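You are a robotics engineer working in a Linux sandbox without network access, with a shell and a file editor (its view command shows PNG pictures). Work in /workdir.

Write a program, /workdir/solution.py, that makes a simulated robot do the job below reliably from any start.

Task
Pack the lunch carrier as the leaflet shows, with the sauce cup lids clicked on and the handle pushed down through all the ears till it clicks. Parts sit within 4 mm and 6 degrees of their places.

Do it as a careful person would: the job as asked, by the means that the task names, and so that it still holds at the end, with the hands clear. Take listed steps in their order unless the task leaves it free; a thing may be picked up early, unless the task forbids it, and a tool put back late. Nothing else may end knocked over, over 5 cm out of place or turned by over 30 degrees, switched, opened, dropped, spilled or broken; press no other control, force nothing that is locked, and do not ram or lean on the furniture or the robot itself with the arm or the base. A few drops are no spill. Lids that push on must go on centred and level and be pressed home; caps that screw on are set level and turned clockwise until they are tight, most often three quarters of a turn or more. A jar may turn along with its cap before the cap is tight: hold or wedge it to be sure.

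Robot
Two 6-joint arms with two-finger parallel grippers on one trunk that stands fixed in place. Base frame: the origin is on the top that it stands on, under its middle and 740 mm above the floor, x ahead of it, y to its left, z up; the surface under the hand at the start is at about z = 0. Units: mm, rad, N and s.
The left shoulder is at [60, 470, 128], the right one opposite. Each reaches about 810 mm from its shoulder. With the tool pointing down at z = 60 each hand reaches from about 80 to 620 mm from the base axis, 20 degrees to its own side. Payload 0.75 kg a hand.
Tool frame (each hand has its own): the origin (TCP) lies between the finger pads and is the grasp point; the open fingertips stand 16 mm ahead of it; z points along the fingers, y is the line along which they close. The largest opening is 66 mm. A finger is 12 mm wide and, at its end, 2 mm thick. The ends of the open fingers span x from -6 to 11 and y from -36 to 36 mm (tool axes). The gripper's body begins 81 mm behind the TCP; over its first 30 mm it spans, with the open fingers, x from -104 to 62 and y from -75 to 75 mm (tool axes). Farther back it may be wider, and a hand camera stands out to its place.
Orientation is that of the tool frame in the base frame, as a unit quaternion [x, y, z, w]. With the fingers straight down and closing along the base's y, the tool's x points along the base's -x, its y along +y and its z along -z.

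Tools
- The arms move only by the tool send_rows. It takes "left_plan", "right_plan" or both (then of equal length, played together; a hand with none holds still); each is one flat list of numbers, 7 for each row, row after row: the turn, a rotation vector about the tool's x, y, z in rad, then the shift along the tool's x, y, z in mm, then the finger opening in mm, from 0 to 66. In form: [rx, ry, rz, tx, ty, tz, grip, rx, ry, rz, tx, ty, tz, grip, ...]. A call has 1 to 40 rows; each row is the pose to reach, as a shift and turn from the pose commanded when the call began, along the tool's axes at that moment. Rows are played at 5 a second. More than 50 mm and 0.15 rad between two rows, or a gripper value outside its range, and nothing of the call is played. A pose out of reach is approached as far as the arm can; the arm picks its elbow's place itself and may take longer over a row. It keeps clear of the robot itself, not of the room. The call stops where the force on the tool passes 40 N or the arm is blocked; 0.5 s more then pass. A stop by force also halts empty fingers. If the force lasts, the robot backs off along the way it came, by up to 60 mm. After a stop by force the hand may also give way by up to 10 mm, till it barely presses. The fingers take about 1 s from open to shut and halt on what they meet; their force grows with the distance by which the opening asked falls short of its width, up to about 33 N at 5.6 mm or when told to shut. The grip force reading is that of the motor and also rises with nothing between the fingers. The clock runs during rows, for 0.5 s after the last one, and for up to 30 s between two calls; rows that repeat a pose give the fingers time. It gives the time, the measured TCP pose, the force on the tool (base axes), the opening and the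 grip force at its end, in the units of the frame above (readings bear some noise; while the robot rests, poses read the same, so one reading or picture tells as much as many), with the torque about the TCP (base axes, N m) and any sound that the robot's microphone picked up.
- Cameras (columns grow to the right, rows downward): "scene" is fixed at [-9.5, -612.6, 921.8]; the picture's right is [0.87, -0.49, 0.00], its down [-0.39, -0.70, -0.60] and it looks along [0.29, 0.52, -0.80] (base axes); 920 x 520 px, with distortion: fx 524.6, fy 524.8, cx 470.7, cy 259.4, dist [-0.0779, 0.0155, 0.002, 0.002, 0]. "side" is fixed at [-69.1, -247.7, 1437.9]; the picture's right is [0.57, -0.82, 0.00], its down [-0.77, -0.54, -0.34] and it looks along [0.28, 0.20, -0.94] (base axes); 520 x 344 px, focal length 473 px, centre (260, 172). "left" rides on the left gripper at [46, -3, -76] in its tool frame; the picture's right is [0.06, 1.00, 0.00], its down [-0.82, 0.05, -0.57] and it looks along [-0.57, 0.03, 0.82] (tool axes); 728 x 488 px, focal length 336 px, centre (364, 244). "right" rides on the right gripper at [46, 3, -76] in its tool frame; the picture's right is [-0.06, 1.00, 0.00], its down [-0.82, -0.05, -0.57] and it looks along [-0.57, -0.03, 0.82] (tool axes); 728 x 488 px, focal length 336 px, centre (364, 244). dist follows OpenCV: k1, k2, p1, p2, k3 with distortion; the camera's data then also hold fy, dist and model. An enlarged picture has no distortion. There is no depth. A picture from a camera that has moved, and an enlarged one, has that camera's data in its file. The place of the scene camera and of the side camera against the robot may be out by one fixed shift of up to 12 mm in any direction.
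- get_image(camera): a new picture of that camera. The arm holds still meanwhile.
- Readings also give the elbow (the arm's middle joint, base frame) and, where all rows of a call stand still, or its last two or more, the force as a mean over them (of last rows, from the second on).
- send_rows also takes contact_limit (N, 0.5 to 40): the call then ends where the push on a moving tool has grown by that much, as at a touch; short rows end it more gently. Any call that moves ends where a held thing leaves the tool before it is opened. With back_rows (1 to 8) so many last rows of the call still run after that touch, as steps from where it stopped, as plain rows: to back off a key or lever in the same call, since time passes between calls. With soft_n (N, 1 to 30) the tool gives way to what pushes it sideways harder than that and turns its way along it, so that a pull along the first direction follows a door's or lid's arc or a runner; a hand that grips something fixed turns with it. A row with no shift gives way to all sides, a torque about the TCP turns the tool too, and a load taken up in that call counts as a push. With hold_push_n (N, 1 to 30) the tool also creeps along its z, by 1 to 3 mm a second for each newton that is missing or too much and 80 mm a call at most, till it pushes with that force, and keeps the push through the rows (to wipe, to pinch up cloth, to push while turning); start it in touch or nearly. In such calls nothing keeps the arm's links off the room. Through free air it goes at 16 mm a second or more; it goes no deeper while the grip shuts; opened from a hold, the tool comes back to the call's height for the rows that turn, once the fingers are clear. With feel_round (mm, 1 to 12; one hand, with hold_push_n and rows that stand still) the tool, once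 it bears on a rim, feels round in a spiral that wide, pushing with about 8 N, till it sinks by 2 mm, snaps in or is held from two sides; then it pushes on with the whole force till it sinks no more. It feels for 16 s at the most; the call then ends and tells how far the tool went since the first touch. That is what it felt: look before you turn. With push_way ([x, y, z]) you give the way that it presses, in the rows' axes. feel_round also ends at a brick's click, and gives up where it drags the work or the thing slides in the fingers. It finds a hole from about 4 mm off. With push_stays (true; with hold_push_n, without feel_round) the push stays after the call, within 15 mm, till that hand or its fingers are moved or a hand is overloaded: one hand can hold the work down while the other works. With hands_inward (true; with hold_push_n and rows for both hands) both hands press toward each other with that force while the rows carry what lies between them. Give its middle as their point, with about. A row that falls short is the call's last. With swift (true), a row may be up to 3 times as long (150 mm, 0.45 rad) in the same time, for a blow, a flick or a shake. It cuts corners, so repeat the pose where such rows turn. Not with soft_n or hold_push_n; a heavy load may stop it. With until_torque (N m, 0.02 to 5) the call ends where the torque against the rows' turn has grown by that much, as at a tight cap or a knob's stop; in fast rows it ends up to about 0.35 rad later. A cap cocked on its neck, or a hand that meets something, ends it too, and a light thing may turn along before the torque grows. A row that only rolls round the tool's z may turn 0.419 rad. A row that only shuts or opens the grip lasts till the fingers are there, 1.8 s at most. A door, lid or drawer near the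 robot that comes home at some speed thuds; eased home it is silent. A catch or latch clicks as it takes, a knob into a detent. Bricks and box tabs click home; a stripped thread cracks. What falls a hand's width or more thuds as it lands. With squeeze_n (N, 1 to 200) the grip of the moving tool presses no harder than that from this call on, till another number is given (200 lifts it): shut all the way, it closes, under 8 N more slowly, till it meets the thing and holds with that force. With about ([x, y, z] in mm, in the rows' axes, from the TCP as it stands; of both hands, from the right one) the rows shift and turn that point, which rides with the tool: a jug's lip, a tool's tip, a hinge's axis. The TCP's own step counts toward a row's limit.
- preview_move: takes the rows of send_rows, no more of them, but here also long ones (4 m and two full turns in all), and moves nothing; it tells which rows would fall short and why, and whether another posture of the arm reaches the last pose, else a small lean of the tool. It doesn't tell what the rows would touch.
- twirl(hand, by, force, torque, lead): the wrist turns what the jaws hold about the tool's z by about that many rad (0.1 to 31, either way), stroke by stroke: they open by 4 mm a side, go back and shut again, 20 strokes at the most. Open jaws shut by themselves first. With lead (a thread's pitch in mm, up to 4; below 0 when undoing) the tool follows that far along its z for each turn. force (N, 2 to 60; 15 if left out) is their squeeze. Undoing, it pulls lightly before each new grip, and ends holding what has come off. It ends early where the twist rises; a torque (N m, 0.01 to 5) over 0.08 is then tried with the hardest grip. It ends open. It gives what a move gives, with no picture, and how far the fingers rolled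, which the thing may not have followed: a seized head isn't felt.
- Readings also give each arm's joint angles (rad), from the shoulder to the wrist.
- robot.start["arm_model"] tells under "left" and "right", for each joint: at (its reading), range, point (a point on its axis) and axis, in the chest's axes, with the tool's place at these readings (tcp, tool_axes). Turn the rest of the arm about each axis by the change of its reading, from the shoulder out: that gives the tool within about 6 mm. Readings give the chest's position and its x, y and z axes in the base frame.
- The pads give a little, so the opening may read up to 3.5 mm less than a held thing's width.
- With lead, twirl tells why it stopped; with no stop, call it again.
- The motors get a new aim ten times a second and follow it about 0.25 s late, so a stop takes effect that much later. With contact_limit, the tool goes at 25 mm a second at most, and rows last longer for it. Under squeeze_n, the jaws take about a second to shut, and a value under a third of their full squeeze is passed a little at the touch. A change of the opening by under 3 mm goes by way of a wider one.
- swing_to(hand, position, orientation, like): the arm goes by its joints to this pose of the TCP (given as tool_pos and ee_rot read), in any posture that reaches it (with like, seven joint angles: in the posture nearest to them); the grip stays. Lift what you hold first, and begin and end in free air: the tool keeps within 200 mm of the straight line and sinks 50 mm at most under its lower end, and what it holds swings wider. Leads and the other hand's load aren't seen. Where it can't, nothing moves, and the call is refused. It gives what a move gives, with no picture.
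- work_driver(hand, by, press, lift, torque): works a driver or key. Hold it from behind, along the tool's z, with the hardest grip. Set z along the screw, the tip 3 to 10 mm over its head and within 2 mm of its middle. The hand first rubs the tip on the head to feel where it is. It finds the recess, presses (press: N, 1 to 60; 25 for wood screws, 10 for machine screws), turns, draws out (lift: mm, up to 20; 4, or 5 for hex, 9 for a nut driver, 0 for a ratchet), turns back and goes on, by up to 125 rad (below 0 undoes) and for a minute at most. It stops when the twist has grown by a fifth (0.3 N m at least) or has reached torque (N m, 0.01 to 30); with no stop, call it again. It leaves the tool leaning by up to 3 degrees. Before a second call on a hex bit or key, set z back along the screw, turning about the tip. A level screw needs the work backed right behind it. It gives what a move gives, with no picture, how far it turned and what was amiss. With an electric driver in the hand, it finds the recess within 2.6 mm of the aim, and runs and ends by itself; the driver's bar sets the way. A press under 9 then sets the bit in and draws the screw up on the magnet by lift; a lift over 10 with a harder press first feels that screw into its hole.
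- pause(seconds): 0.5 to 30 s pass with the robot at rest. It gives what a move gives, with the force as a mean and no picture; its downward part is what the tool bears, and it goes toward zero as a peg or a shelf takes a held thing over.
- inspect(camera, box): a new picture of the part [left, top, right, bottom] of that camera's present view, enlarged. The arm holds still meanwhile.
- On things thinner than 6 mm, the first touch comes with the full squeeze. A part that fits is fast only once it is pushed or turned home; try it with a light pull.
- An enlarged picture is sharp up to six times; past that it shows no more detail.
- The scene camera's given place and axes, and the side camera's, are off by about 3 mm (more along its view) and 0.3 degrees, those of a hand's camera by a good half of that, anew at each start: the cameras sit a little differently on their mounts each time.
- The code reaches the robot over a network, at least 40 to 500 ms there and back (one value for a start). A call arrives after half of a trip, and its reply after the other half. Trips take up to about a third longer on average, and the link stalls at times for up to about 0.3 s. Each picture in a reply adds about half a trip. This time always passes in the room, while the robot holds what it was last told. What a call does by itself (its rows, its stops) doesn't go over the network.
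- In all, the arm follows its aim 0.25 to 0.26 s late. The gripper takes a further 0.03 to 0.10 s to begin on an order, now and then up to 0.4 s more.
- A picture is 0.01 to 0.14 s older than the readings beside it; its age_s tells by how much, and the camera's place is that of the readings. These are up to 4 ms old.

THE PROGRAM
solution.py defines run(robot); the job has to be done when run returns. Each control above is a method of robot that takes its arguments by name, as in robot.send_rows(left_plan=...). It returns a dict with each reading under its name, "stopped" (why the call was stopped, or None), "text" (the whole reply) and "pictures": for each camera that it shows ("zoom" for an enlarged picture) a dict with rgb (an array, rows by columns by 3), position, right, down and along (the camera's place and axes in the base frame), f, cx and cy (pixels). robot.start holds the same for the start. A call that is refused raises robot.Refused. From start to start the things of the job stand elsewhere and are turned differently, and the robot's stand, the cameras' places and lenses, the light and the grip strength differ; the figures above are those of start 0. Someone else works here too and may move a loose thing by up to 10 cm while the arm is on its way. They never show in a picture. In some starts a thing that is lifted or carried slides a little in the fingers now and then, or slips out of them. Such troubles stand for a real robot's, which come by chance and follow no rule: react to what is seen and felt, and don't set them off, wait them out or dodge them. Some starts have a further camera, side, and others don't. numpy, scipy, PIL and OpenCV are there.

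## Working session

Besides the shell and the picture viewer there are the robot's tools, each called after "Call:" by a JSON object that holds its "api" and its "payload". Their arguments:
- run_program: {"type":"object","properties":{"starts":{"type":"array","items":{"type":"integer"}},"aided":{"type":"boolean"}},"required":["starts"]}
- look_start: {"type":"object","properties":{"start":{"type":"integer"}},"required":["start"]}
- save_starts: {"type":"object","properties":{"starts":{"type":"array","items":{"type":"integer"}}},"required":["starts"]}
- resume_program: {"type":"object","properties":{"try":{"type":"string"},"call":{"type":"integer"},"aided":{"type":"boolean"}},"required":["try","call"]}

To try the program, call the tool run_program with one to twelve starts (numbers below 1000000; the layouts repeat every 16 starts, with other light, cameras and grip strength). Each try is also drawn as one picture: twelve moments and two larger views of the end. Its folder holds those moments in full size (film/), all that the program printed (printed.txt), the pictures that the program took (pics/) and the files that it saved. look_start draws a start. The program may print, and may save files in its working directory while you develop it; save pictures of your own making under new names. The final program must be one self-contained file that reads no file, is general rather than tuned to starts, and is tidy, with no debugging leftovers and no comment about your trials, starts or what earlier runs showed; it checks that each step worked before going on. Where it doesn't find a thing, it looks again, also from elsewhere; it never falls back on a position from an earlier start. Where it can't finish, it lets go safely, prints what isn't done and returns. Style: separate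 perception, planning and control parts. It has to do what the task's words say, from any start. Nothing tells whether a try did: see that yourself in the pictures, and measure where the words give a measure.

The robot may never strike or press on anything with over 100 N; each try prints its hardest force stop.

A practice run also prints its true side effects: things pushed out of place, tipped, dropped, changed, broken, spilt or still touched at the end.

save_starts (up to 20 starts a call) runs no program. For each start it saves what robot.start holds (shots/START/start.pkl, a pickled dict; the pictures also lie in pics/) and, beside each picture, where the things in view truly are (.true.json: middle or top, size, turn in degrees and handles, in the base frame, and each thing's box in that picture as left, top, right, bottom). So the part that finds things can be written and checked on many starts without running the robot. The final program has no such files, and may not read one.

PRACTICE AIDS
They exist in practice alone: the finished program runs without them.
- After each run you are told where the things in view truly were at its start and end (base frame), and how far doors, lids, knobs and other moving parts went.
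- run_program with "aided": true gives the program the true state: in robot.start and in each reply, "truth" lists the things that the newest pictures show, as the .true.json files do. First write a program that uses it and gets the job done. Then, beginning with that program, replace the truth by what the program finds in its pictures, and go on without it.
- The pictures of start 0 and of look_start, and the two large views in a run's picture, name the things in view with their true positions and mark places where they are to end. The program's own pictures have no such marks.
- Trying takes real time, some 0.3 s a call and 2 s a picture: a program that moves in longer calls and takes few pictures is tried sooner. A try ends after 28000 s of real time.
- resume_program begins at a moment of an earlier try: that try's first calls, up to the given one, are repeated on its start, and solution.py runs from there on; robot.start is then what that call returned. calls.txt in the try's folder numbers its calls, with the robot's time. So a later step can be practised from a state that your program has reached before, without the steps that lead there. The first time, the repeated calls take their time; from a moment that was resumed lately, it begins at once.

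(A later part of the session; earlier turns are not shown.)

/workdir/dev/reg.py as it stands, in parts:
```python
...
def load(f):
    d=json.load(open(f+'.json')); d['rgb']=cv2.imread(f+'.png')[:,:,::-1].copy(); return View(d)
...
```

```bash
cd /workdir; mkdir -p src; cat > src/00_head.py <<'E'
"""Packs the lunch carrier in the leaflet's order with two soft, roughly calibrated arms.

The seams of the table top serve as a ruler: every hand picture is registered to them, which
calibrates the arms as they work. Each part is looked at before it is gripped, in the hand and
after it is set down, and a step is repeated where it did not work.

Parts: geometry, perception, planning, control, the job. Units: mm, rad, N.
"""
import cv2
import numpy as np
from scipy.spatial.transform import Rotation

E
cat > src/10_geometry.py <<'E'

# ======================================================================================
# Geometry
# ======================================================================================

UP = np.array([0.0, 0.0, 1.0])


class Trouble(Exception):
    """A step did not work."""


def rot(vector):
    return Rotation.from_rotvec(vector).as_matrix()


def rotvec(matrix):
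    return Rotation.from_matrix(matrix).as_rotvec()


def unit(v):
    return v / np.maximum(np.linalg.norm(v, axis=-1, keepdims=True), 1e-9)


def wrap(x, period=2 * np.pi):
    return (x + period / 2) % period - period / 2


def heading(angle):
    return np.stack([np.cos(angle), np.sin(angle), 0.0 * angle], -1)


class Pose:
    """A rigid transform."""

    def __init__(self, p=(0, 0, 0), R=np.eye(3)):
        self.p = np.array(p, float)
        self.R = np.array(R, float)

    @staticmethod
    def flat(p, yaw=0.0):
        return Pose(p, rot(UP * yaw))

    def __matmul__(self, other):
        if isinstance(other, Pose):
            return Pose(self.p + self.R @ other.p, self.R @ other.R)
        return np.asarray(other, float) @ self.R.T + self.p

    @property
    def inv(self):
        return Pose(-self.p @ self.R, self.R.T)

    @property
    def yaw(self):
        return np.arctan2(self.R[1, 0], self.R[0, 0])

    @property
    def tilt(self):
        return np.arccos(np.clip(self.R[2, 2], -1, 1))

    def raised(self, height):
        return Pose(self.p + UP * height, self.R)

    def moved(self, twist):
        """Shifted by twist[:3] and turned about its own origin by twist[3:], in world axes."""
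        return Pose(self.p + twist[:3], rot(twist[3:]) @ self.R)

    def twist_to(self, other):
        return np.r_[other.p - self.p, rotvec(other.R @ self.R.T)]


def gap(a, b):
    """Distance of two poses seen from above."""
    return float(np.hypot(*(a.p - b.p)[:2]))


def robust_solve(residuals, x, prior, scales):
    """Least squares that ignores outliers; prior is the information matrix about x = 0.

    Gives the solution and the information that the residuals hold about it."""
    x = np.array(x, float)
    for scale in scales:
        r = residuals(x)
        J = np.stack([(residuals(x + d) - r) / 1e-5 for d in 1e-5 * np.eye(len(x))], 1)
        weighted = J.T / (scale * (1 + (r / scale) ** 2 / 4)) ** 2
        info = weighted @ J
        x -= np.linalg.solve(info + prior, weighted @ r + prior @ x)
    return x, info


class Chain:
    """The nominal kinematics of one arm."""

    JOINTS = [0, 1, 3, 4, 5, 6]

    def __init__(self, model, chest):
        self.at = np.array(model["at"])[self.JOINTS]
        self.limits = np.array(model["range"])[self.JOINTS]
        self.points = np.array(model["point"])[self.JOINTS] + chest
        self.axes = unit(np.array(model["axis"])[self.JOINTS])
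        self.home = Pose(np.add(model["tcp"], chest), rot(rotvec(np.transpose(model["tool_axes"]))))
        self.shoulder = self.points[1]

    def frames(self, q):
        """The tool's pose, and a point and the direction of each joint's axis."""
        link, points, axes = Pose(), [], []
        for point, axis, turn in zip(self.points, self.axes, rot(self.axes * (q - self.at)[:, None])):
            points.append(link @ point)
            axes.append(link.R @ axis)
            link = link @ Pose(point - turn @ point, turn)
        return link @ self.home, np.array(points), np.array(axes)

    def tool(self, q):
        return self.frames(q)[0]

    def jacobian(self, q):
        tool, points, axes = self.frames(q)
        return tool, np.vstack([np.cross(axes, tool.p - points).T, axes.T])

    def weight_torques(self, q):
        """Rough torques of the arm's own weight in N m."""
        tool, points, axes = self.frames(q)
        centres = np.array([points[0], 0.3 * points[1] + 0.7 * points[2], (points[2] + points[3]) / 2,
                            (points[3] + points[4]) / 2, tool @ (0, 0, -160), tool @ (-10, 0, -100)])
        newtons = np.triu(np.tile([0.0, 7.8, 3.1, 4.0, 1.2, 5.9], (6, 1)))
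        levers = newtons @ centres - newtons.sum(1)[:, None] * points
        return (axes * np.cross(UP, levers)).sum(1) / 1000

    def solve(self, pose, q):
        """Joint angles near q that reach the pose, or None."""
        q = np.array(q, float)
        for _ in range(25):
            tool, J = self.jacobian(q)
            step = np.linalg.lstsq(J, tool.twist_to(pose), rcond=None)[0]
            size = np.abs(step).max()
            q += step * min(1.0, 0.5 / max(size, 1e-9))
            if size < 1e-4:
                return q
        return None

    def posture(self, pose):
        """Joint angles with the elbow up and the wrist unflipped that reach the pose, or None."""
        wrist = pose @ (self.home.inv @ self.points[4]) - self.shoulder
        if np.linalg.norm(wrist) > np.linalg.norm(np.diff(self.points[[1, 2, 4]], axis=0), axis=1).sum() - 8:
            return None
        at_home = self.points[4] - self.shoulder
        swing = np.arctan2(wrist[1], wrist[0]) - np.arctan2(at_home[1], at_home[0])
        q = np.array([self.at[0] + swing * self.axes[0, 2], 0.0, 1.7, 0.0, 1.3, 0.0])
        tool, _, axes = self.frames(q)
        q[5] = np.arctan2(axes[5] @ np.cross(tool.R[:, 0], pose.R[:, 0]), tool.R[:, 0] @ pose.R[:, 0])
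        q = self.solve(pose, q)
        return None if q is None or self.margin(wrap(q)) < 0.05 else wrap(q)

    def margin(self, q):
        return min((q - self.limits[:, 0]).min(), (self.limits[:, 1] - q).min())


class Calibration:
    """Where an arm's tool and camera truly are, learnt from registered pictures.

    Unknowns, six each: joint offsets, joint sag, the camera's mount and the arm's foot."""

    SPREAD = np.r_[0.015, 0.015, 0.015, 0.05, 0.05, 0.05, 1e-6, 0.001, 0.001, 0.01, 0.01, 0.01,
                   1.7, 1.7, 1.7, 0.003, 0.003, 0.003, 10, 10, 4, 0.008, 0.008, 0.008]
    NOISE = np.diag(np.r_[[0.15] * 3, [0.0005] * 3] ** 2)

    def __init__(self, chain, mount):
        self.chain = chain
        self.given_mount = mount
        self.x = np.zeros(24)
        self.covariance = np.diag(self.SPREAD ** 2)
        self.fixes = []

    def _foot(self, x):
        return Pose(self.chain.points[0]).moved(x[18:]) @ Pose(-self.chain.points[0])

    def _bend(self, q, x):
        return x[:6] + x[6:12] * self.chain.weight_torques(q)

    def mount(self, x=None):
        return self.given_mount.moved((self.x if x is None else x)[12:18])

    def tool(self, q, x=None):
        x = self.x if x is None else x
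        return self._foot(x) @ self.chain.tool(q + self._bend(q, x))

    def joints(self, pose, near=None):
        """The joint readings at which the tool truly has this pose, or None."""
        local = self._foot(self.x).inv @ pose
        q = self.chain.posture(local) if near is None else self.chain.solve(local, near + self.x[:6])
        return None if q is None else q - self._bend(q - self.x[:6], self.x)

    def _camera_and_slope(self, q):
        camera = self.tool(q) @ self.mount()
        tried = [self.x + d for d in np.diag(self.SPREAD * 1e-3)]
        slope = np.stack([camera.twist_to(self.tool(q, x) @ self.mount(x)) for x in tried], 1)
        return camera, slope / (self.SPREAD * 1e-3)

    def expect_camera(self, q):
        """The camera's pose and its covariance."""
        camera, slope = self._camera_and_slope(q)
        return camera, slope @ self.covariance @ slope.T + 4 * self.NOISE

    def learn(self, q, camera, covariance):
        """Takes in that the camera was seen at this pose while the joints read q."""
        self.fixes.append({"q": q, "camera": camera, "info": np.linalg.inv(covariance + self.NOISE)})
        early = len(self.fixes) <= 8
        for _ in range(2 if early else 1):
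            for fix in self.fixes if early else self.fixes[-1:]:
                expected, fix["slope"] = self._camera_and_slope(fix["q"])
                fix["value"] = expected.twist_to(fix["camera"]) + fix["slope"] @ self.x
            weights = np.ones(len(self.fixes))
            for _ in range(4):
                info, pull = np.diag(self.SPREAD ** -2.0), np.zeros(24)
                for weight, fix in zip(weights, self.fixes):
                    gain = weight * fix["slope"].T @ fix["info"]
                    info += gain @ fix["slope"]
                    pull += gain @ fix["value"]
                self.covariance = np.linalg.inv(info)
                self.x = self.covariance @ pull
                misses = [fix["value"] - fix["slope"] @ self.x for fix in self.fixes]
                weights = [1 / (1 + m @ fix["info"] @ m / 25) for m, fix in zip(misses, self.fixes)]

E
cat > src/20_table.py <<'E'

# ======================================================================================
# Perception: pictures and the table
# ======================================================================================

def ramp(x, zero, one):
    return np.clip((x - zero) / (one - zero), 0, 1)


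def finger_points(opening):
    """Corners of both fingers in the tool frame, as an array [finger, point, axis]."""
    one = np.array([(x, opening / 2 + y, z) for z, xs, ys in FINGER_SECTIONS for x in xs for y in ys])
    return np.stack([one, one * (1, -1, 1)])


class View:
    """A picture with its camera's pose."""

    def __init__(self, picture):
        self.rgb = np.asarray(picture["rgb"])
        self.size = np.array(self.rgb.shape[1::-1])
        self.focal = np.array([picture["f"], picture.get("fy", picture["f"])], float)
        self.centre = np.array([picture["cx"], picture["cy"]]) - 0.5
        axes = np.stack([picture["right"], picture["down"], picture["along"]], 1)
        self.given = self.pose = Pose(picture["position"], rot(rotvec(axes)))
        self.free = np.ones(self.rgb.shape[:2], np.uint8)
        self.wood = None
        self.tool = None
        self.tones = {}

    def project(self, points):
        local = self.pose.inv @ points
        return self.centre + self.focal * local[..., :2] / np.maximum(local[..., 2:], 0.1)

    def directions(self, pixels):
        flat = (pixels - self.centre) / self.focal
        return np.concatenate([flat, np.ones_like(flat[..., :1])], -1)

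    def on_level(self, pixels, z):
        return meet_level(self.pose, self.directions(pixels), z)

    def read(self, image, pixels):
        """The image's values at a 2-D array of pixels, and which of these are in sight."""
        pixels = pixels.astype(np.float32)
        return (cv2.remap(image, pixels, None, cv2.INTER_LINEAR, borderMode=cv2.BORDER_REPLICATE),
                cv2.remap(self.free, pixels, None, cv2.INTER_NEAREST) > 0)

    def hide(self, points, border=5):
        """Marks what lies behind a convex body as out of sight."""
        hull = cv2.convexHull(np.clip(self.project(points), -9000, 9000).astype(np.int32))
        cv2.fillConvexPoly(self.free, hull, 0)
        cv2.polylines(self.free, [hull], True, 0, 2 * border)

    def hide_fingers(self, tool, opening):
        for finger in tool @ finger_points(opening):
            for i in range(0, len(finger) - 4, 4):
                self.hide(finger[i:i + 8])

    def box_around(self, points):
        """The part of the picture that shows these points, for an enlargement."""
        pixels = np.clip(self.project(points), 0, self.size)
        low, high = pixels.min(0), pixels.max(0)
        half = self.size / 2 * np.clip(((high - low) / self.size).max(), 1 / 6, 0.9)
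        middle = np.clip((low + high) / 2, half, self.size - half)
        return [int(v) for v in np.r_[middle - half, middle + half]]


def meet_level(camera, directions, z=0.0):
    rays = directions @ camera.R.T
    return camera.p + rays * (z - camera.p[2]) / np.minimum(rays[..., 2:], -1e-3)


def level_grid(area, z, step):
    """Points [x index, y index, axis] that cover area = (x0, x1, y0, y1) at a height."""
    x, y = np.meshgrid(np.arange(area[0], area[1], step), np.arange(area[2], area[3], step), indexing="ij")
    return np.stack([x, y, np.full(x.shape, float(z))], -1)


def top_view(view, image, area, z, step, coarsest):
    """The image as seen from straight above, where a pixel spans less than coarsest mm.

    Gives the grid, the values and where they are valid, or None if nothing is in sight."""
    def sample(grid):
        values, seen = view.read(image, view.project(grid))
        span = ((grid - view.pose.p) ** 2).sum(-1) / max(view.pose.p[2] - z, 1.0) / view.focal[0]
        return grid, values, seen & (span < coarsest)

    grid, _, seen = sample(level_grid(area, z, 10.0))
    if seen.sum() < 9:
        return None
    low, high = grid[seen].min(0) - 10, grid[seen].max(0) + 10
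    return sample(level_grid((low[0], high[0], low[1], high[1]), z, step))


def find_seams(view):
    """Camera rays to the dark lines along and across the planks; also notes the wood's colour."""
    nothing = [np.zeros((0, 3))] * 2
    top = top_view(view, cv2.GaussianBlur(view.rgb.astype(np.float32), (0, 0), 0.6), TABLE_AREA, 0, 1.0, 3.5)
    if top is None:
        return nothing
    grid, image, seen = top
    log = np.log(image + 8)
    smooth = cv2.GaussianBlur(log, (0, 0), 1.5)
    warm, yellow = smooth[..., 0] - smooth[..., 1], smooth[..., 1] - smooth[..., 2]
    brown = seen & (warm > 0.27) & (warm < 0.7) & (yellow > 0.35) & (yellow < 1.35) & (image[..., 0] > 45)
    if brown.sum() < 1500:
        return nothing
    wood = view.wood = np.median(smooth[brown], 0)
    bare = (seen & (abs(warm - wood[0] + wood[1]) < 0.13) & (abs(yellow - wood[1] + wood[2]) < 0.35)
            & (smooth[..., 0] > wood[0] - 0.9))
    bare = cv2.erode(bare.astype(np.uint8), np.ones((9, 9), np.uint8), borderValue=0) > 0
    grey = cv2.GaussianBlur(log[..., :2].mean(-1), (0, 0), 1.4)
    rays = []
    for axis, blur in enumerate([(3, 0.1), (0.1, 3)]):
        line = cv2.GaussianBlur(grey, (0, 0), sigmaX=blur[0], sigmaY=blur[1])
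        curve = np.roll(line, 1, axis) + np.roll(line, -1, axis) - 2 * line
        depth = np.minimum(np.roll(line, 4, axis), np.roll(line, -4, axis)) - line
        after, before = np.roll(curve, -1, axis), np.roll(curve, 1, axis)
        peak = bare & (curve > after) & (curve >= before) & (depth > 0.045)
        points = grid[peak]
        points[:, axis] += 0.5 * (after - before)[peak] / (2 * curve - after - before)[peak]
        rays.append(unit(view.pose.inv @ points))
    return rays


def thinned(rows, count):
    return rows[np.linspace(0, len(rows) - 1, count).astype(int)] if len(rows) > count else rows


def off_nearest(x, marks):
    if len(marks) == 0:
        return np.full(x.shape, 1e3)
    return x - marks[np.abs(x[..., None] - marks).argmin(-1)]


class Table:
    """The seams between the planks, mapped from enlarged pictures of one fixed camera."""

    def __init__(self, views):
        rays = [find_seams(view) for view in views]
        along, across = (np.vstack([r[i] for r in rays]) for i in (0, 1))
        if len(along) < 500:
            raise Trouble("the seams of the table are not to be seen")
        given = views[0].pose
        middle = np.array([300.0, 0.0, 0.0])
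        few = thinned(along, 4000)

        def camera(x):
            return Pose(middle + rot(x[2:]) @ (given.p - middle) * (1 + x[1]), rot(x[2:]) @ given.R)

        def rhythm(x):
            return np.exp(2j * np.pi * meet_level(camera(x), few)[:, 0] / PLANK).mean()

        tried = np.arange(-0.05, 0.051, 0.005)
        x = max((np.array([0, scale, 0, 0, yaw]) for scale in tried for yaw in tried), key=lambda x: abs(rhythm(x)))
        x[0] = np.angle(rhythm(x)) * PLANK / (2 * np.pi)
        x, _ = robust_solve(lambda x: wrap(meet_level(camera(x), few)[:, 0] - x[0], PLANK), x,
                            1e-6 * np.eye(5), [3, 3, 2, 1, 1, 1])
        self.camera = camera(x)
        for view in views:
            view.pose = self.camera
        self.seams = x[0] + PLANK * np.arange(-3, 20)
        xs = meet_level(self.camera, along)[:, 0]
        for i, seam in enumerate(self.seams):
            near = xs[abs(xs - seam) < 1.5]
            if len(near) > 60:
                self.seams[i] = np.median(near)
        self.ends, self.end_planks = np.zeros(0), []
        self._add_ends(meet_level(self.camera, across))

    def _add_ends(self, points):
        """Notes the rows of plank ends among these points, and which planks end there."""
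        for _ in range(12):
            points = points[abs(off_nearest(points[:, 1], self.ends)) > 6]
            if len(points) < 50:
                return
            ys = np.sort(points[:, 1])
            y = ys[np.argmax(np.searchsorted(ys, ys + 0.7) - np.searchsorted(ys, ys - 0.7))]
            row = abs(points[:, 1] - y) < 0.9
            planks = np.flatnonzero(np.bincount(np.searchsorted(self.seams, points[row, 0])) > 22)
            if len(planks) >= 2 and np.ptp(planks) >= 2:
                self.ends = np.r_[self.ends, np.median(points[row, 1])]
                self.end_planks.append(planks)
            points = points[~row]

    def _search(self, start, along, across, covariance):
        """A coarse camera pose for an arm that is not calibrated yet."""
        steps = np.radians(np.arange(-10, 10.1, 1.25))
        turns = np.stack(np.meshgrid(steps, steps, steps), -1).reshape(-1, 3)
        shifts = turns @ np.linalg.solve(covariance[3:, 3:], covariance[3:, :3])
        rays = np.einsum("nij,kj->nki", rot(turns), thinned(along, 250) @ start.R.T)
        reach = -rays[..., 0] / rays[..., 2]
        prior, best = np.linalg.inv(covariance + np.diag(np.r_[[9.0] * 3, [1e-4] * 3])), (-np.inf, None)
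        for dz in (-16, -8, 0, 8, 16):
            places = start.p + shifts + UP * dz
            rhythm = np.exp(2j * np.pi * (places[:, :1] + reach * places[:, 2:] - self.seams[10]) / PLANK).mean(1)
            twists = np.c_[places - start.p, turns]
            twists[:, 0] -= np.angle(rhythm) * PLANK / (2 * np.pi)
            scores = abs(rhythm) - 0.002 * ((twists @ prior) * twists).sum(1)
            if scores.max() > best[0]:
                best = scores.max(), twists[scores.argmax()]
        x, _ = robust_solve(lambda x: self._misses(start.moved(x), along, across[:0]), best[1], prior,
                            [3, 3, 2, 1, 0.5, 0.3])
        points = meet_level(start.moved(x), across)

        def support(shift):
            planks = np.searchsorted(self.seams, points[:, 0] + shift[0])
            hits = sum(((abs(points[:, 1] + shift[1] - y) < 1.2) * (0.3 + np.isin(planks, there))).sum()
                       for y, there in zip(self.ends, self.end_planks))
            return hits - 1.5 * (x + shift) @ prior @ (x + shift)

        return x + max((np.array([dx, dy, 0, 0, 0, 0]) for dx in (-PLANK, 0, PLANK)
                        for dy in np.arange(-45.0, 45.0)), key=support)

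    def _misses(self, camera, along, across):
        points = meet_level(camera, np.vstack([along, across]))
        misses = np.r_[off_nearest(points[:len(along), 0], self.seams), off_nearest(points[len(along):, 1], self.ends)]
        return misses / np.hypot(1, ((points - camera.p) ** 2).sum(1) / camera.p[2] / 480)

    def register(self, view, covariance):
        """Corrects the view's pose by the seams in it. Gives its new covariance, or None."""
        start = view.pose
        along, across = find_seams(view)
        if len(along) < 200:
            return None
        along, across = thinned(along, 700), thinned(across, 200)
        unsure = np.trace(covariance[3:, 3:]) > 0.012 ** 2 or np.trace(covariance[:3, :3]) > 4 ** 2
        for coarse in [True] if unsure else [False, True]:
            x = self._search(start, along, across, covariance) if coarse else np.zeros(6)
            loose = np.linalg.inv(9 * covariance)
            x, info = robust_solve(lambda x: self._misses(start.moved(x), along, across), x, loose,
                                   [2, 2, 1, 1, 0.5, 0.3, 0.2, 0.15, 0.15])
            if np.mean(abs(self._misses(start.moved(x), along, across[:0])) < 0.3) > 0.55:
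                view.pose = start.moved(x)
                return np.linalg.inv(info / 10 + loose)
        return None

E
cat > src/05_sizes.py <<'E'
# The table and the gripper.
PLANK = 45.0
TABLE_AREA = (-60, 800, -750, 650)
WORK_AREA = (-20, 660, -620, 620)
TIP = 16.0
OPEN = 66.0
FINGER_SECTIONS = [(16, (-1.5, 8.5), (0, 2)), (0, (-7, 12), (1.4, 10)), (-16, (-13, 15.5), (2.8, 17.5)),
                   (-36, (-20, 21), (4.5, 26.5)), (-48, (-25, 30), (6, 29.5)), (-62, (-25, 30), (7, 31))]
E
cat > src/50_control.py <<'E'

# ======================================================================================
# Control
# ======================================================================================

class Slipped(Trouble):
    """The held part left the fingers."""


class Arm:
    """Moves one soft arm to true poses, allowing for its joints' sag and friction."""

    STIFFNESS = np.array([43.0, 265.0, 227.0, 78.0, 37.0, 10.0])

    def __init__(self, robot, side):
        self.robot, self.side = robot, side
        start = robot.start
        self.chain = Chain(start["arm_model"][side], np.array(start["chest position"]))
        self.outward = np.sign(self.chain.shoulder[1])
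        self.model = Calibration(self.chain, self.chain.home.inv @ View(start["pictures"][side]).given)
        self.opening = OPEN
        self.load = 0.0
        self.heard = ""
        self.take(start)
        self.aim = self.q - self._lag(self.q, np.zeros(6))

    def take(self, reply):
        """Joins the pose and joint readings of a reply into one set of joint angles."""
        q = np.array(reply[self.side + "_joint angles"])[Chain.JOINTS]
        read = Pose(reply[self.side + "_tool_pos"], Rotation.from_quat(reply[self.side + "_ee_rot"]).as_matrix())
        tool, J = self.chain.jacobian(q)
        gain = J.T / np.r_[[0.1] * 3, [0.001] * 3] ** 2
        self.q = q + np.linalg.solve(gain @ J + np.eye(6) / 0.0006 ** 2, gain @ tool.twist_to(read))
        self.width = reply[self.side + "_width"]

    @property
    def pose(self):
        return self.model.tool(self.q)

    def _give(self, q, newtons, point=None):
        """How far the joints give way under a downward force at a point."""
        tool, points, axes = self.chain.frames(q)
        levers = (tool.p if point is None else point) - points
        return newtons * (axes * np.cross(UP, levers)).sum(1) / 1000 / self.STIFFNESS

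    def _lag(self, q, way):
        """Where the joints come to rest against their aim after moving this way (-1 to 1 each)."""
        friction = np.array([5.0, 4.5 + 1.3 * abs(self.chain.weight_torques(q)[1]), 7.5, 2.0, 1.5, 4.0]) / 1000
        sag = np.array([0, 1, 1, 0, 0, 0]) * (0.004 + friction)
        return sag - way * friction + self._give(q, self.load)

    def aims_for(self, path):
        """The aims that lead the joints through a list of joint angles."""
        aims, q, lag = [], self.q, self.q - self.aim
        for goal in path:
            share = np.clip(abs(goal - q) / 0.025, 0, 1)
            lag = lag + share * (self._lag(goal, np.sign(goal - q)) - lag)
            aims.append(goal - lag)
            q = goal
        return aims

    def rows_for(self, aims):
        """Rows from the present aim through these, each as (aim, opening), short enough to be played."""
        rows, last = [], self.aim
        for aim in aims:
            twist = self.chain.tool(last).twist_to(self.chain.tool(aim))
            count = 1 + int(max(np.linalg.norm(twist[:3]) / 45, np.linalg.norm(twist[3:]) / 0.14))
            rows += [(last + (aim - last) * (i + 1) / count, self.opening) for i in range(count)]
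            last = aim
        return rows

    def plan(self, rows):
        origin = self.chain.tool(self.aim).inv
        steps = [(origin @ self.chain.tool(aim), opening) for aim, opening in rows]
        return [float(v) for step, opening in steps for v in (*rotvec(step.R), *step.p, opening)]

    def line(self, goal, step=20.0):
        """Joint angles along the straight way to a pose."""
        start = self.pose
        twist = start.twist_to(goal)
        count = 1 + int(max(np.linalg.norm(twist[:3]) / step, np.linalg.norm(twist[3:]) / 0.12))
        path = [self.q]
        for i in range(count):
            path.append(self.model.joints(start.moved(twist * (i + 1) / count), path[-1]))
            if path[-1] is None:
                raise Trouble(f"the {self.side} arm does not reach that far")
        return path[1:]

    def follow(self, path):
        play({self: self.rows_for(self.aims_for(path))})

    def look(self, table, picture=None):
        """A picture of the hand's camera with its true pose, which also refines the calibration."""
        view = View(picture or self.robot.get_image(camera=self.side)["pictures"][self.side])
        q = self.chain.solve(view.given @ self.model.given_mount.inv, self.q)
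        self.q = self.q if q is None else q
        view.pose, covariance = self.model.expect_camera(self.q)
        view.hide_fingers(self.pose, self.width)
        covariance = table.register(view, covariance)
        if covariance is not None:
            self.model.learn(self.q, view.pose, covariance)
        view.tool = view.pose @ self.model.mount().inv
        return view


def play(rows):
    """Plays rows for one or both arms together; rows maps each arm to its list."""
    length = max(len(own) for own in rows.values())
    rows = {arm: own + own[-1:] * (length - len(own)) for arm, own in rows.items()}
    robot = next(iter(rows)).robot
    for first in range(0, length, 40):
        part = {arm: own[first:first + 40] for arm, own in rows.items()}
        reply = robot.send_rows(**{arm.side + "_plan": arm.plan(own) for arm, own in part.items()})
        for arm, own in part.items():
            arm.take(reply)
            arm.aim = own[-1][0]
        if reply["stopped"]:
            raise Trouble(reply["stopped"])

E
cat > dev/harness.py <<'E'

import pickle, time, traceback
np.set_printoptions(suppress=True, linewidth=200, precision=2)
class Spy:
    def __init__(s, robot):
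        s._r = robot; s.start = robot.start; s.Refused = robot.Refused; s.n = 0; s.log = []; s.truth = robot.start.get('truth'); s.t = 0
    def __getattr__(s, name):
        f = getattr(s._r, name)
        def call(**kw):
            s.n += 1
            r = f(**kw); d = dict(r)
            d['pictures'] = {c: {k: (cv2.imencode('.png', v)[1] if k == 'rgb' else v) for k, v in p.items()} for c, p in r.get('pictures', {}).items()}
            s.log.append((s.n, name, kw, d)); s.t = r.get('time', s.t)
            if r.get('pictures') and r.get('truth'): s.truth = r['truth']
            return r
        return call
    def dump(s):
        pickle.dump(dict(start=dict(s.start), log=s.log), open('log.pkl', 'wb'))
E
cat > dev/e4.py <<'E'
def pointing(p, yaw, lean=0.0, toward=None):
    toward = yaw if toward is None else toward
    return Pose(p, rot(heading(toward - np.pi / 2) * lean) @ rot(UP * yaw) @ np.diag([-1.0, 1.0, -1.0]))
SURVEY = [((300, 330, 280), 90, 0, 0), ((340, 300, 290), 0, 12, 0), ((130, 240, 290), 0, 12, 90), ((280, 165, 290), -90, 0, 0), ((380, 150, 290), -165, 22, -45)]
def run(robot):
    robot = Spy(robot)
    try:
        arms = [Arm(robot, s) for s in ('left', 'right')]
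        whole = View(robot.start['pictures']['scene'])
        views = []
        for y in (-420, -140, 140, 420):
            box = whole.box_around([(x, y + d, 0) for x in (30, 600) for d in (-150, 150)])
            views.append(View(robot.inspect(camera='scene', box=box)['pictures']['zoom']))
        table = Table(views)
        for a in arms: a.look(table, robot.start['pictures'][a.side])
        for p, yaw, lean, to in SURVEY:
            play({a: a.rows_for(a.aims_for(a.line(pointing(np.array(p) * (1, a.outward, 1), *np.radians([yaw * a.outward, lean, to * a.outward])), 35))) for a in arms})
            for a in arms: a.look(table)
        for a in arms: print(len(a.model.fixes), np.degrees(a.model.x[:6]), a.model.x[12:15], a.model.x[18:21])
    finally:
        robot.dump()
E
cat src/*.py dev/harness.py dev/e4.py > solution.py; cat src/*.py > dev/sol.py
cat > dev/t1.py <<'E'
import sys,pickle,time; sys.path.insert(0,'dev')
from sol import *
np.set_printoptions(suppress=True, linewidth=200, precision=2)
D=pickle.load(open('runs/003_start0/log.pkl','rb')); log=D['log']
t=time.time(); T=Table([View(e['pic']) for e in log if e['tag']=='map' and e['cam']=='scene']); print(time.time()-t,T.seams,T.ends,T.end_planks)
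class R: start=D['start']
for side in ('left','right'):
    a=Arm(R,side); a.look(T,R.start['pictures'][side])
    for e in [e for e in log if e['tag']=='rand' and e['side']==side][:9]:
        a.q=e['q'][Chain.JOINTS]; x=a.model.x.copy(); t=time.time(); v=a.look(T,e['pic']); d=(a.model.tool(a.q,x)@a.model.mount(x)).twist_to(v.pose); print(len(a.model.fixes),d[:3],np.degrees(d[3:]),round(time.time()-t,2), abs(a.model.joints(a.pose)-a.q).max().round(4))
    print(np.degrees(a.model.x[:6]), a.model.x[12:15], a.model.x[18:21])
im=v.rgb.copy(); im[v.free==0,2]=120; cv2.imwrite('view/a.png',im[:,:,::-1])
E
python3 dev/t1.py
```

```text
1.176661729812622 [-126.95  -81.95  -37.      8.46   52.97   97.57  143.04  188.57  232.99  277.55  322.93  368.53  413.02  457.6   502.89  548.63  592.99  637.5   682.99  728.5   772.99  818.05  863.05] [ -78.82  124.47  471.14 -425.42 -628.91] [array([ 3,  5,  7, 11, 12, 13, 15, 17]), array([ 4, 10, 11, 12, 16]), array([ 7,  9, 11, 13, 15, 17]), array([10, 12, 14, 16, 18, 20]), array([17, 19])]
2 [-0.73  1.27  0.19] [-0.01 -0.09 -0.04] 0.4 0.0
3 [-0.05 -0.59  0.19] [ 0.02 -0.06  0.02] 0.12 0.0
4 [-0.22 -0.3  -0.23] [-0.01 -0.    0.01] 0.14 0.0
5 [-0.39 -0.52 -0.15] [-0.04  0.    0.  ] 0.16 0.0
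6 [ 0.16 -0.03  0.19] [-0.01  0.05  0.02] 0.16 0.0
7 [ 0.04  0.17 -0.13] [-0.01  0.02 -0.01] 0.17 0.0
8 [0.02 0.14 0.27] [-0.01  0.    0.02] 0.17 0.0
9 [ 0.01 -0.27 -0.27] [ 0.01 -0.02 -0.  ] 0.09 0.0
10 [ 0.01 -0.17  0.07] [-0.03 -0.01 -0.01] 0.08 0.0
[ 0.1  -0.    0.08 -0.43 -0.22 -1.38] [-0.41 -1.59 -0.04] [ 3.12 -9.59  0.9 ]
2 [ 0.99 -1.33 -1.31] [-0.67 -0.09 -0.21] 0.41 0.0
3 [ 2.29  0.07 -0.19] [0.3  0.03 0.03] 0.1 0.0
4 [ 0.04  0.61 -0.21] [ 0.01 -0.01  0.  ] 0.13 0.0
5 [ 0.17  0.14 -0.4 ] [ 0.05 -0.    0.04] 0.14 0.0
6 [ 0.15 -0.13 -0.14] [-0.05 -0.    0.01] 0.16 0.0
7 [0.36 0.02 0.46] [-0.05 -0.    0.02] 0.16 0.0
8 [ 0.26 -0.    0.07] [-0.   -0.01  0.  ] 0.18 0.0
9 [ 0.1  -0.06 -0.24] [0.02 0.01 0.03] 0.06 0.0
10 [-0.05  0.01  0.05] [-0.05  0.   -0.01] 0.08 0.0
[-0.13  0.22  0.35  1.67  2.04 -2.28] [ 0.12 -0.63  1.24] [ 12.2  -12.67   1.07]
```

```bash
cd /workdir && ls -la . src dev runs && wc -l src/*.py && cat src/00_head.py src/05_sizes.py src/10_geometry.py
```

```text
.:
total 64
drwxr-xr-x  9 agent agent  4096 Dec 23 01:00 .
drwxr-xr-x 22 root  root   4096 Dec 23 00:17 ..
drwxr-xr-x  2 agent agent  4096 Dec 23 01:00 dev
drwxr-xr-x  2 agent agent  4096 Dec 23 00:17 pics
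drwxr-xr-x  6 agent agent  4096 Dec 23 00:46 runs
drwxr-xr-x 34 agent agent  4096 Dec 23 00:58 shots
-rw-r--r--  1 agent agent 28474 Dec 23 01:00 solution.py
drwxr-xr-x  2 agent agent  4096 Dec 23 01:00 src
drwxr-xr-x  3 agent agent  4096 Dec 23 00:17 start0
drwxr-xr-x  2 agent agent  4096 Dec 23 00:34 view

dev:
total 63860
drwxr-xr-x 2 agent agent     4096 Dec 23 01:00 .
drwxr-xr-x 9 agent agent     4096 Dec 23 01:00 ..
-rw-r--r-- 1 agent agent     1019 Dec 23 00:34 a1.py
-rw-r--r-- 1 agent agent     1118 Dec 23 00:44 a10.py
-rw-r--r-- 1 agent agent      841 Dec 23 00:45 a11.py
-rw-r--r-- 1 agent agent      832 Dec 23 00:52 a12.py
-rw-r--r-- 1 agent agent     1350 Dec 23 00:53 a13.py
-rw-r--r-- 1 agent agent     1989 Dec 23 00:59 a14.py
-rw-r--r-- 1 agent agent     1316 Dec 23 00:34 a2.py
-rw-r--r-- 1 agent agent      873 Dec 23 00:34 a3.py
-rw-r--r-- 1 agent agent     1338 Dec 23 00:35 a4.py
-rw-r--r-- 1 agent agent      528 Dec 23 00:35 a5.py
-rw-r--r-- 1 agent agent      664 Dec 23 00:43 a6.py
-rw-r--r-- 1 agent agent      653 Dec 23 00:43 a7.py
-rw-r--r-- 1 agent agent     1140 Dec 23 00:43 a8.py
-rw-r--r-- 1 agent agent     1563 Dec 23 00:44 a9.py
-rw-r--r-- 1 agent agent     1537 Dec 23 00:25 e1.py
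-rw-r--r-- 1 agent agent     2080 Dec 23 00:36 e2.py
-rw-r--r-- 1 agent agent     2842 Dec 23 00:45 e3.py
-rw-r--r-- 1 agent agent     1258 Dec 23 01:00 e4.py
-rw-r--r-- 1 agent agent      851 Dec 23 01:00 harness.py
-rw-r--r-- 1 agent agent     1386 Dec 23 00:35 kin.py
-rw-r--r-- 1 agent agent     2991 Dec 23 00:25 lib0.py
-rw-r--r-- 1 agent agent      875 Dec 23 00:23 mont.py
-rw-r--r-- 1 agent agent     5159 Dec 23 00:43 reg.py
-rw-r--r-- 1 agent agent    26365 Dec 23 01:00 sol.py
-rw-r--r-- 1 agent agent      948 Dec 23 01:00 t1.py
-rw-r--r-- 1 agent agent      579 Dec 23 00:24 tile.py
-rw-r--r-- 1 agent agent    51288 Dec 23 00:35 true0.pkl
-rw-r--r-- 1 agent agent 65193112 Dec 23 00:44 views0.pkl

runs:
total 24
drwxr-xr-x 6 agent agent 4096 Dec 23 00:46 .
drwxr-xr-x 9 agent agent 4096 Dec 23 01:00 ..
drwxr-xr-x 4 agent agent 4096 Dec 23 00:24 002_start0
drwxr-xr-x 4 agent agent 4096 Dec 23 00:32 003_start0
drwxr-xr-x 4 agent agent 4096 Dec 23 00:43 004_start0
drwxr-xr-x 4 agent agent 4096 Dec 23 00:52 005_start0

src:
total 48
drwxr-xr-x 2 agent agent  4096 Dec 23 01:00 .
drwxr-xr-x 9 agent agent  4096 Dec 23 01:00 ..
-rw-r--r-- 1 agent agent   504 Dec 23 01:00 00_head.py
-rw-r--r-- 1 agent agent   345 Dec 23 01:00 05_sizes.py
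-rw-r--r-- 1 agent agent  8661 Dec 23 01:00 10_geometry.py
-rw-r--r-- 1 agent agent 11462 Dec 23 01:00 20_table.py
-rw-r--r-- 1 agent agent  5393 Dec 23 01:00 50_control.py
   12 src/00_head.py
    8 src/05_sizes.py
  223 src/10_geometry.py
  237 src/20_table.py
  119 src/50_control.py
  599 total
"""Packs the lunch carrier in the leaflet's order with two soft, roughly calibrated arms.

The seams of the table top serve as a ruler: every hand picture is registered to them, which
calibrates the arms as they work. Each part is looked at before it is gripped, in the hand and
after it is set down, and a step is repeated where it did not work.

Parts: geometry, perception, planning, control, the job. Units: mm, rad, N.
"""
import cv2
import numpy as np
from scipy.spatial.transform import Rotation

# The table and the gripper.
PLANK = 45.0
TABLE_AREA = (-60, 800, -750, 650)
WORK_AREA = (-20, 660, -620, 620)
TIP = 16.0
OPEN = 66.0
FINGER_SECTIONS = [(16, (-1.5, 8.5), (0, 2)), (0, (-7, 12), (1.4, 10)), (-16, (-13, 15.5), (2.8, 17.5)),
                   (-36, (-20, 21), (4.5, 26.5)), (-48, (-25, 30), (6, 29.5)), (-62, (-25, 30), (7, 31))]

# ======================================================================================
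# Geometry
# ======================================================================================

UP = np.array([0.0, 0.0, 1.0])


class Trouble(Exception):
    """A step did not work."""


def rot(vector):
    return Rotation.from_rotvec(vector).as_matrix()


def rotvec(matrix):
    return Rotation.from_matrix(matrix).as_rotvec()


def unit(v):
    return v / np.maximum(np.linalg.norm(v, axis=-1, keepdims=True), 1e-9)


def wrap(x, period=2 * np.pi):
    return (x + period / 2) % period - period / 2


def heading(angle):
    return np.stack([np.cos(angle), np.sin(angle), 0.0 * angle], -1)


class Pose:
    """A rigid transform."""

    def __init__(self, p=(0, 0, 0), R=np.eye(3)):
        self.p = np.array(p, float)
        self.R = np.array(R, float)

    @staticmethod
    def flat(p, yaw=0.0):
        return Pose(p, rot(UP * yaw))

    def __matmul__(self, other):
        if isinstance(other, Pose):
            return Pose(self.p + self.R @ other.p, self.R @ other.R)
        return np.asarray(other, float) @ self.R.T + self.p

    @property
    def inv(self):
        return Pose(-self.p @ self.R, self.R.T)

    @property
    def yaw(self):
        return np.arctan2(self.R[1, 0], self.R[0, 0])

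    @property
    def tilt(self):
        return np.arccos(np.clip(self.R[2, 2], -1, 1))

    def raised(self, height):
        return Pose(self.p + UP * height, self.R)

    def moved(self, twist):
        """Shifted by twist[:3] and turned about its own origin by twist[3:], in world axes."""
        return Pose(self.p + twist[:3], rot(twist[3:]) @ self.R)

    def twist_to(self, other):
        return np.r_[other.p - self.p, rotvec(other.R @ self.R.T)]


def gap(a, b):
    """Distance of two poses seen from above."""
    return float(np.hypot(*(a.p - b.p)[:2]))


def robust_solve(residuals, x, prior, scales):
    """Least squares that ignores outliers; prior is the information matrix about x = 0.

    Gives the solution and the information that the residuals hold about it."""
    x = np.array(x, float)
    for scale in scales:
        r = residuals(x)
        J = np.stack([(residuals(x + d) - r) / 1e-5 for d in 1e-5 * np.eye(len(x))], 1)
        weighted = J.T / (scale * (1 + (r / scale) ** 2 / 4)) ** 2
        info = weighted @ J
        x -= np.linalg.solve(info + prior, weighted @ r + prior @ x)
    return x, info


class Chain:
    """The nominal kinematics of one arm."""

    JOINTS = [0, 1, 3, 4, 5, 6]

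    def __init__(self, model, chest):
        self.at = np.array(model["at"])[self.JOINTS]
        self.limits = np.array(model["range"])[self.JOINTS]
        self.points = np.array(model["point"])[self.JOINTS] + chest
        self.axes = unit(np.array(model["axis"])[self.JOINTS])
        self.home = Pose(np.add(model["tcp"], chest), rot(rotvec(np.transpose(model["tool_axes"]))))
        self.shoulder = self.points[1]

    def frames(self, q):
        """The tool's pose, and a point and the direction of each joint's axis."""
        link, points, axes = Pose(), [], []
        for point, axis, turn in zip(self.points, self.axes, rot(self.axes * (q - self.at)[:, None])):
            points.append(link @ point)
            axes.append(link.R @ axis)
            link = link @ Pose(point - turn @ point, turn)
        return link @ self.home, np.array(points), np.array(axes)

    def tool(self, q):
        return self.frames(q)[0]

    def jacobian(self, q):
        tool, points, axes = self.frames(q)
        return tool, np.vstack([np.cross(axes, tool.p - points).T, axes.T])

    def weight_torques(self, q):
        """Rough torques of the arm's own weight in N m."""
        tool, points, axes = self.frames(q)
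        centres = np.array([points[0], 0.3 * points[1] + 0.7 * points[2], (points[2] + points[3]) / 2,
                            (points[3] + points[4]) / 2, tool @ (0, 0, -160), tool @ (-10, 0, -100)])
        newtons = np.triu(np.tile([0.0, 7.8, 3.1, 4.0, 1.2, 5.9], (6, 1)))
        levers = newtons @ centres - newtons.sum(1)[:, None] * points
        return (axes * np.cross(UP, levers)).sum(1) / 1000

    def solve(self, pose, q):
        """Joint angles near q that reach the pose, or None."""
        q = np.array(q, float)
        for _ in range(25):
            tool, J = self.jacobian(q)
            step = np.linalg.lstsq(J, tool.twist_to(pose), rcond=None)[0]
            size = np.abs(step).max()
            q += step * min(1.0, 0.5 / max(size, 1e-9))
            if size < 1e-4:
                return q
        return None

    def posture(self, pose):
        """Joint angles with the elbow up and the wrist unflipped that reach the pose, or None."""
        wrist = pose @ (self.home.inv @ self.points[4]) - self.shoulder
        if np.linalg.norm(wrist) > np.linalg.norm(np.diff(self.points[[1, 2, 4]], axis=0), axis=1).sum() - 8:
            return None
        at_home = self.points[4] - self.shoulder
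        swing = np.arctan2(wrist[1], wrist[0]) - np.arctan2(at_home[1], at_home[0])
        q = np.array([self.at[0] + swing * self.axes[0, 2], 0.0, 1.7, 0.0, 1.3, 0.0])
        tool, _, axes = self.frames(q)
        q[5] = np.arctan2(axes[5] @ np.cross(tool.R[:, 0], pose.R[:, 0]), tool.R[:, 0] @ pose.R[:, 0])
        q = self.solve(pose, q)
        return None if q is None or self.margin(wrap(q)) < 0.05 else wrap(q)

    def margin(self, q):
        return min((q - self.limits[:, 0]).min(), (self.limits[:, 1] - q).min())


class Calibration:
    """Where an arm's tool and camera truly are, learnt from registered pictures.

    Unknowns, six each: joint offsets, joint sag, the camera's mount and the arm's foot."""

    SPREAD = np.r_[0.015, 0.015, 0.015, 0.05, 0.05, 0.05, 1e-6, 0.001, 0.001, 0.01, 0.01, 0.01,
                   1.7, 1.7, 1.7, 0.003, 0.003, 0.003, 10, 10, 4, 0.008, 0.008, 0.008]
    NOISE = np.diag(np.r_[[0.15] * 3, [0.0005] * 3] ** 2)

    def __init__(self, chain, mount):
        self.chain = chain
        self.given_mount = mount
        self.x = np.zeros(24)
        self.covariance = np.diag(self.SPREAD ** 2)
        self.fixes = []

    def _foot(self, x):
        return Pose(self.chain.points[0]).moved(x[18:]) @ Pose(-self.chain.points[0])

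    def _bend(self, q, x):
        return x[:6] + x[6:12] * self.chain.weight_torques(q)

    def mount(self, x=None):
        return self.given_mount.moved((self.x if x is None else x)[12:18])

    def tool(self, q, x=None):
        x = self.x if x is None else x
        return self._foot(x) @ self.chain.tool(q + self._bend(q, x))

    def joints(self, pose, near=None):
        """The joint readings at which the tool truly has this pose, or None."""
        local = self._foot(self.x).inv @ pose
        q = self.chain.posture(local) if near is None else self.chain.solve(local, near + self.x[:6])
        return None if q is None else q - self._bend(q - self.x[:6], self.x)

    def _camera_and_slope(self, q):
        camera = self.tool(q) @ self.mount()
        tried = [self.x + d for d in np.diag(self.SPREAD * 1e-3)]
        slope = np.stack([camera.twist_to(self.tool(q, x) @ self.mount(x)) for x in tried], 1)
        return camera, slope / (self.SPREAD * 1e-3)

    def expect_camera(self, q):
        """The camera's pose and its covariance."""
        camera, slope = self._camera_and_slope(q)
        return camera, slope @ self.covariance @ slope.T + 4 * self.NOISE

    def learn(self, q, camera, covariance):
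        """Takes in that the camera was seen at this pose while the joints read q."""
        self.fixes.append({"q": q, "camera": camera, "info": np.linalg.inv(covariance + self.NOISE)})
        early = len(self.fixes) <= 8
        for _ in range(2 if early else 1):
            for fix in self.fixes if early else self.fixes[-1:]:
                expected, fix["slope"] = self._camera_and_slope(fix["q"])
                fix["value"] = expected.twist_to(fix["camera"]) + fix["slope"] @ self.x
            weights = np.ones(len(self.fixes))
            for _ in range(4):
                info, pull = np.diag(self.SPREAD ** -2.0), np.zeros(24)
                for weight, fix in zip(weights, self.fixes):
                    gain = weight * fix["slope"].T @ fix["info"]
                    info += gain @ fix["slope"]
                    pull += gain @ fix["value"]
                self.covariance = np.linalg.inv(info)
                self.x = self.covariance @ pull
                misses = [fix["value"] - fix["slope"] @ self.x for fix in self.fixes]
                weights = [1 / (1 + m @ fix["info"] @ m / 25) for m, fix in zip(misses, self.fixes)]
```

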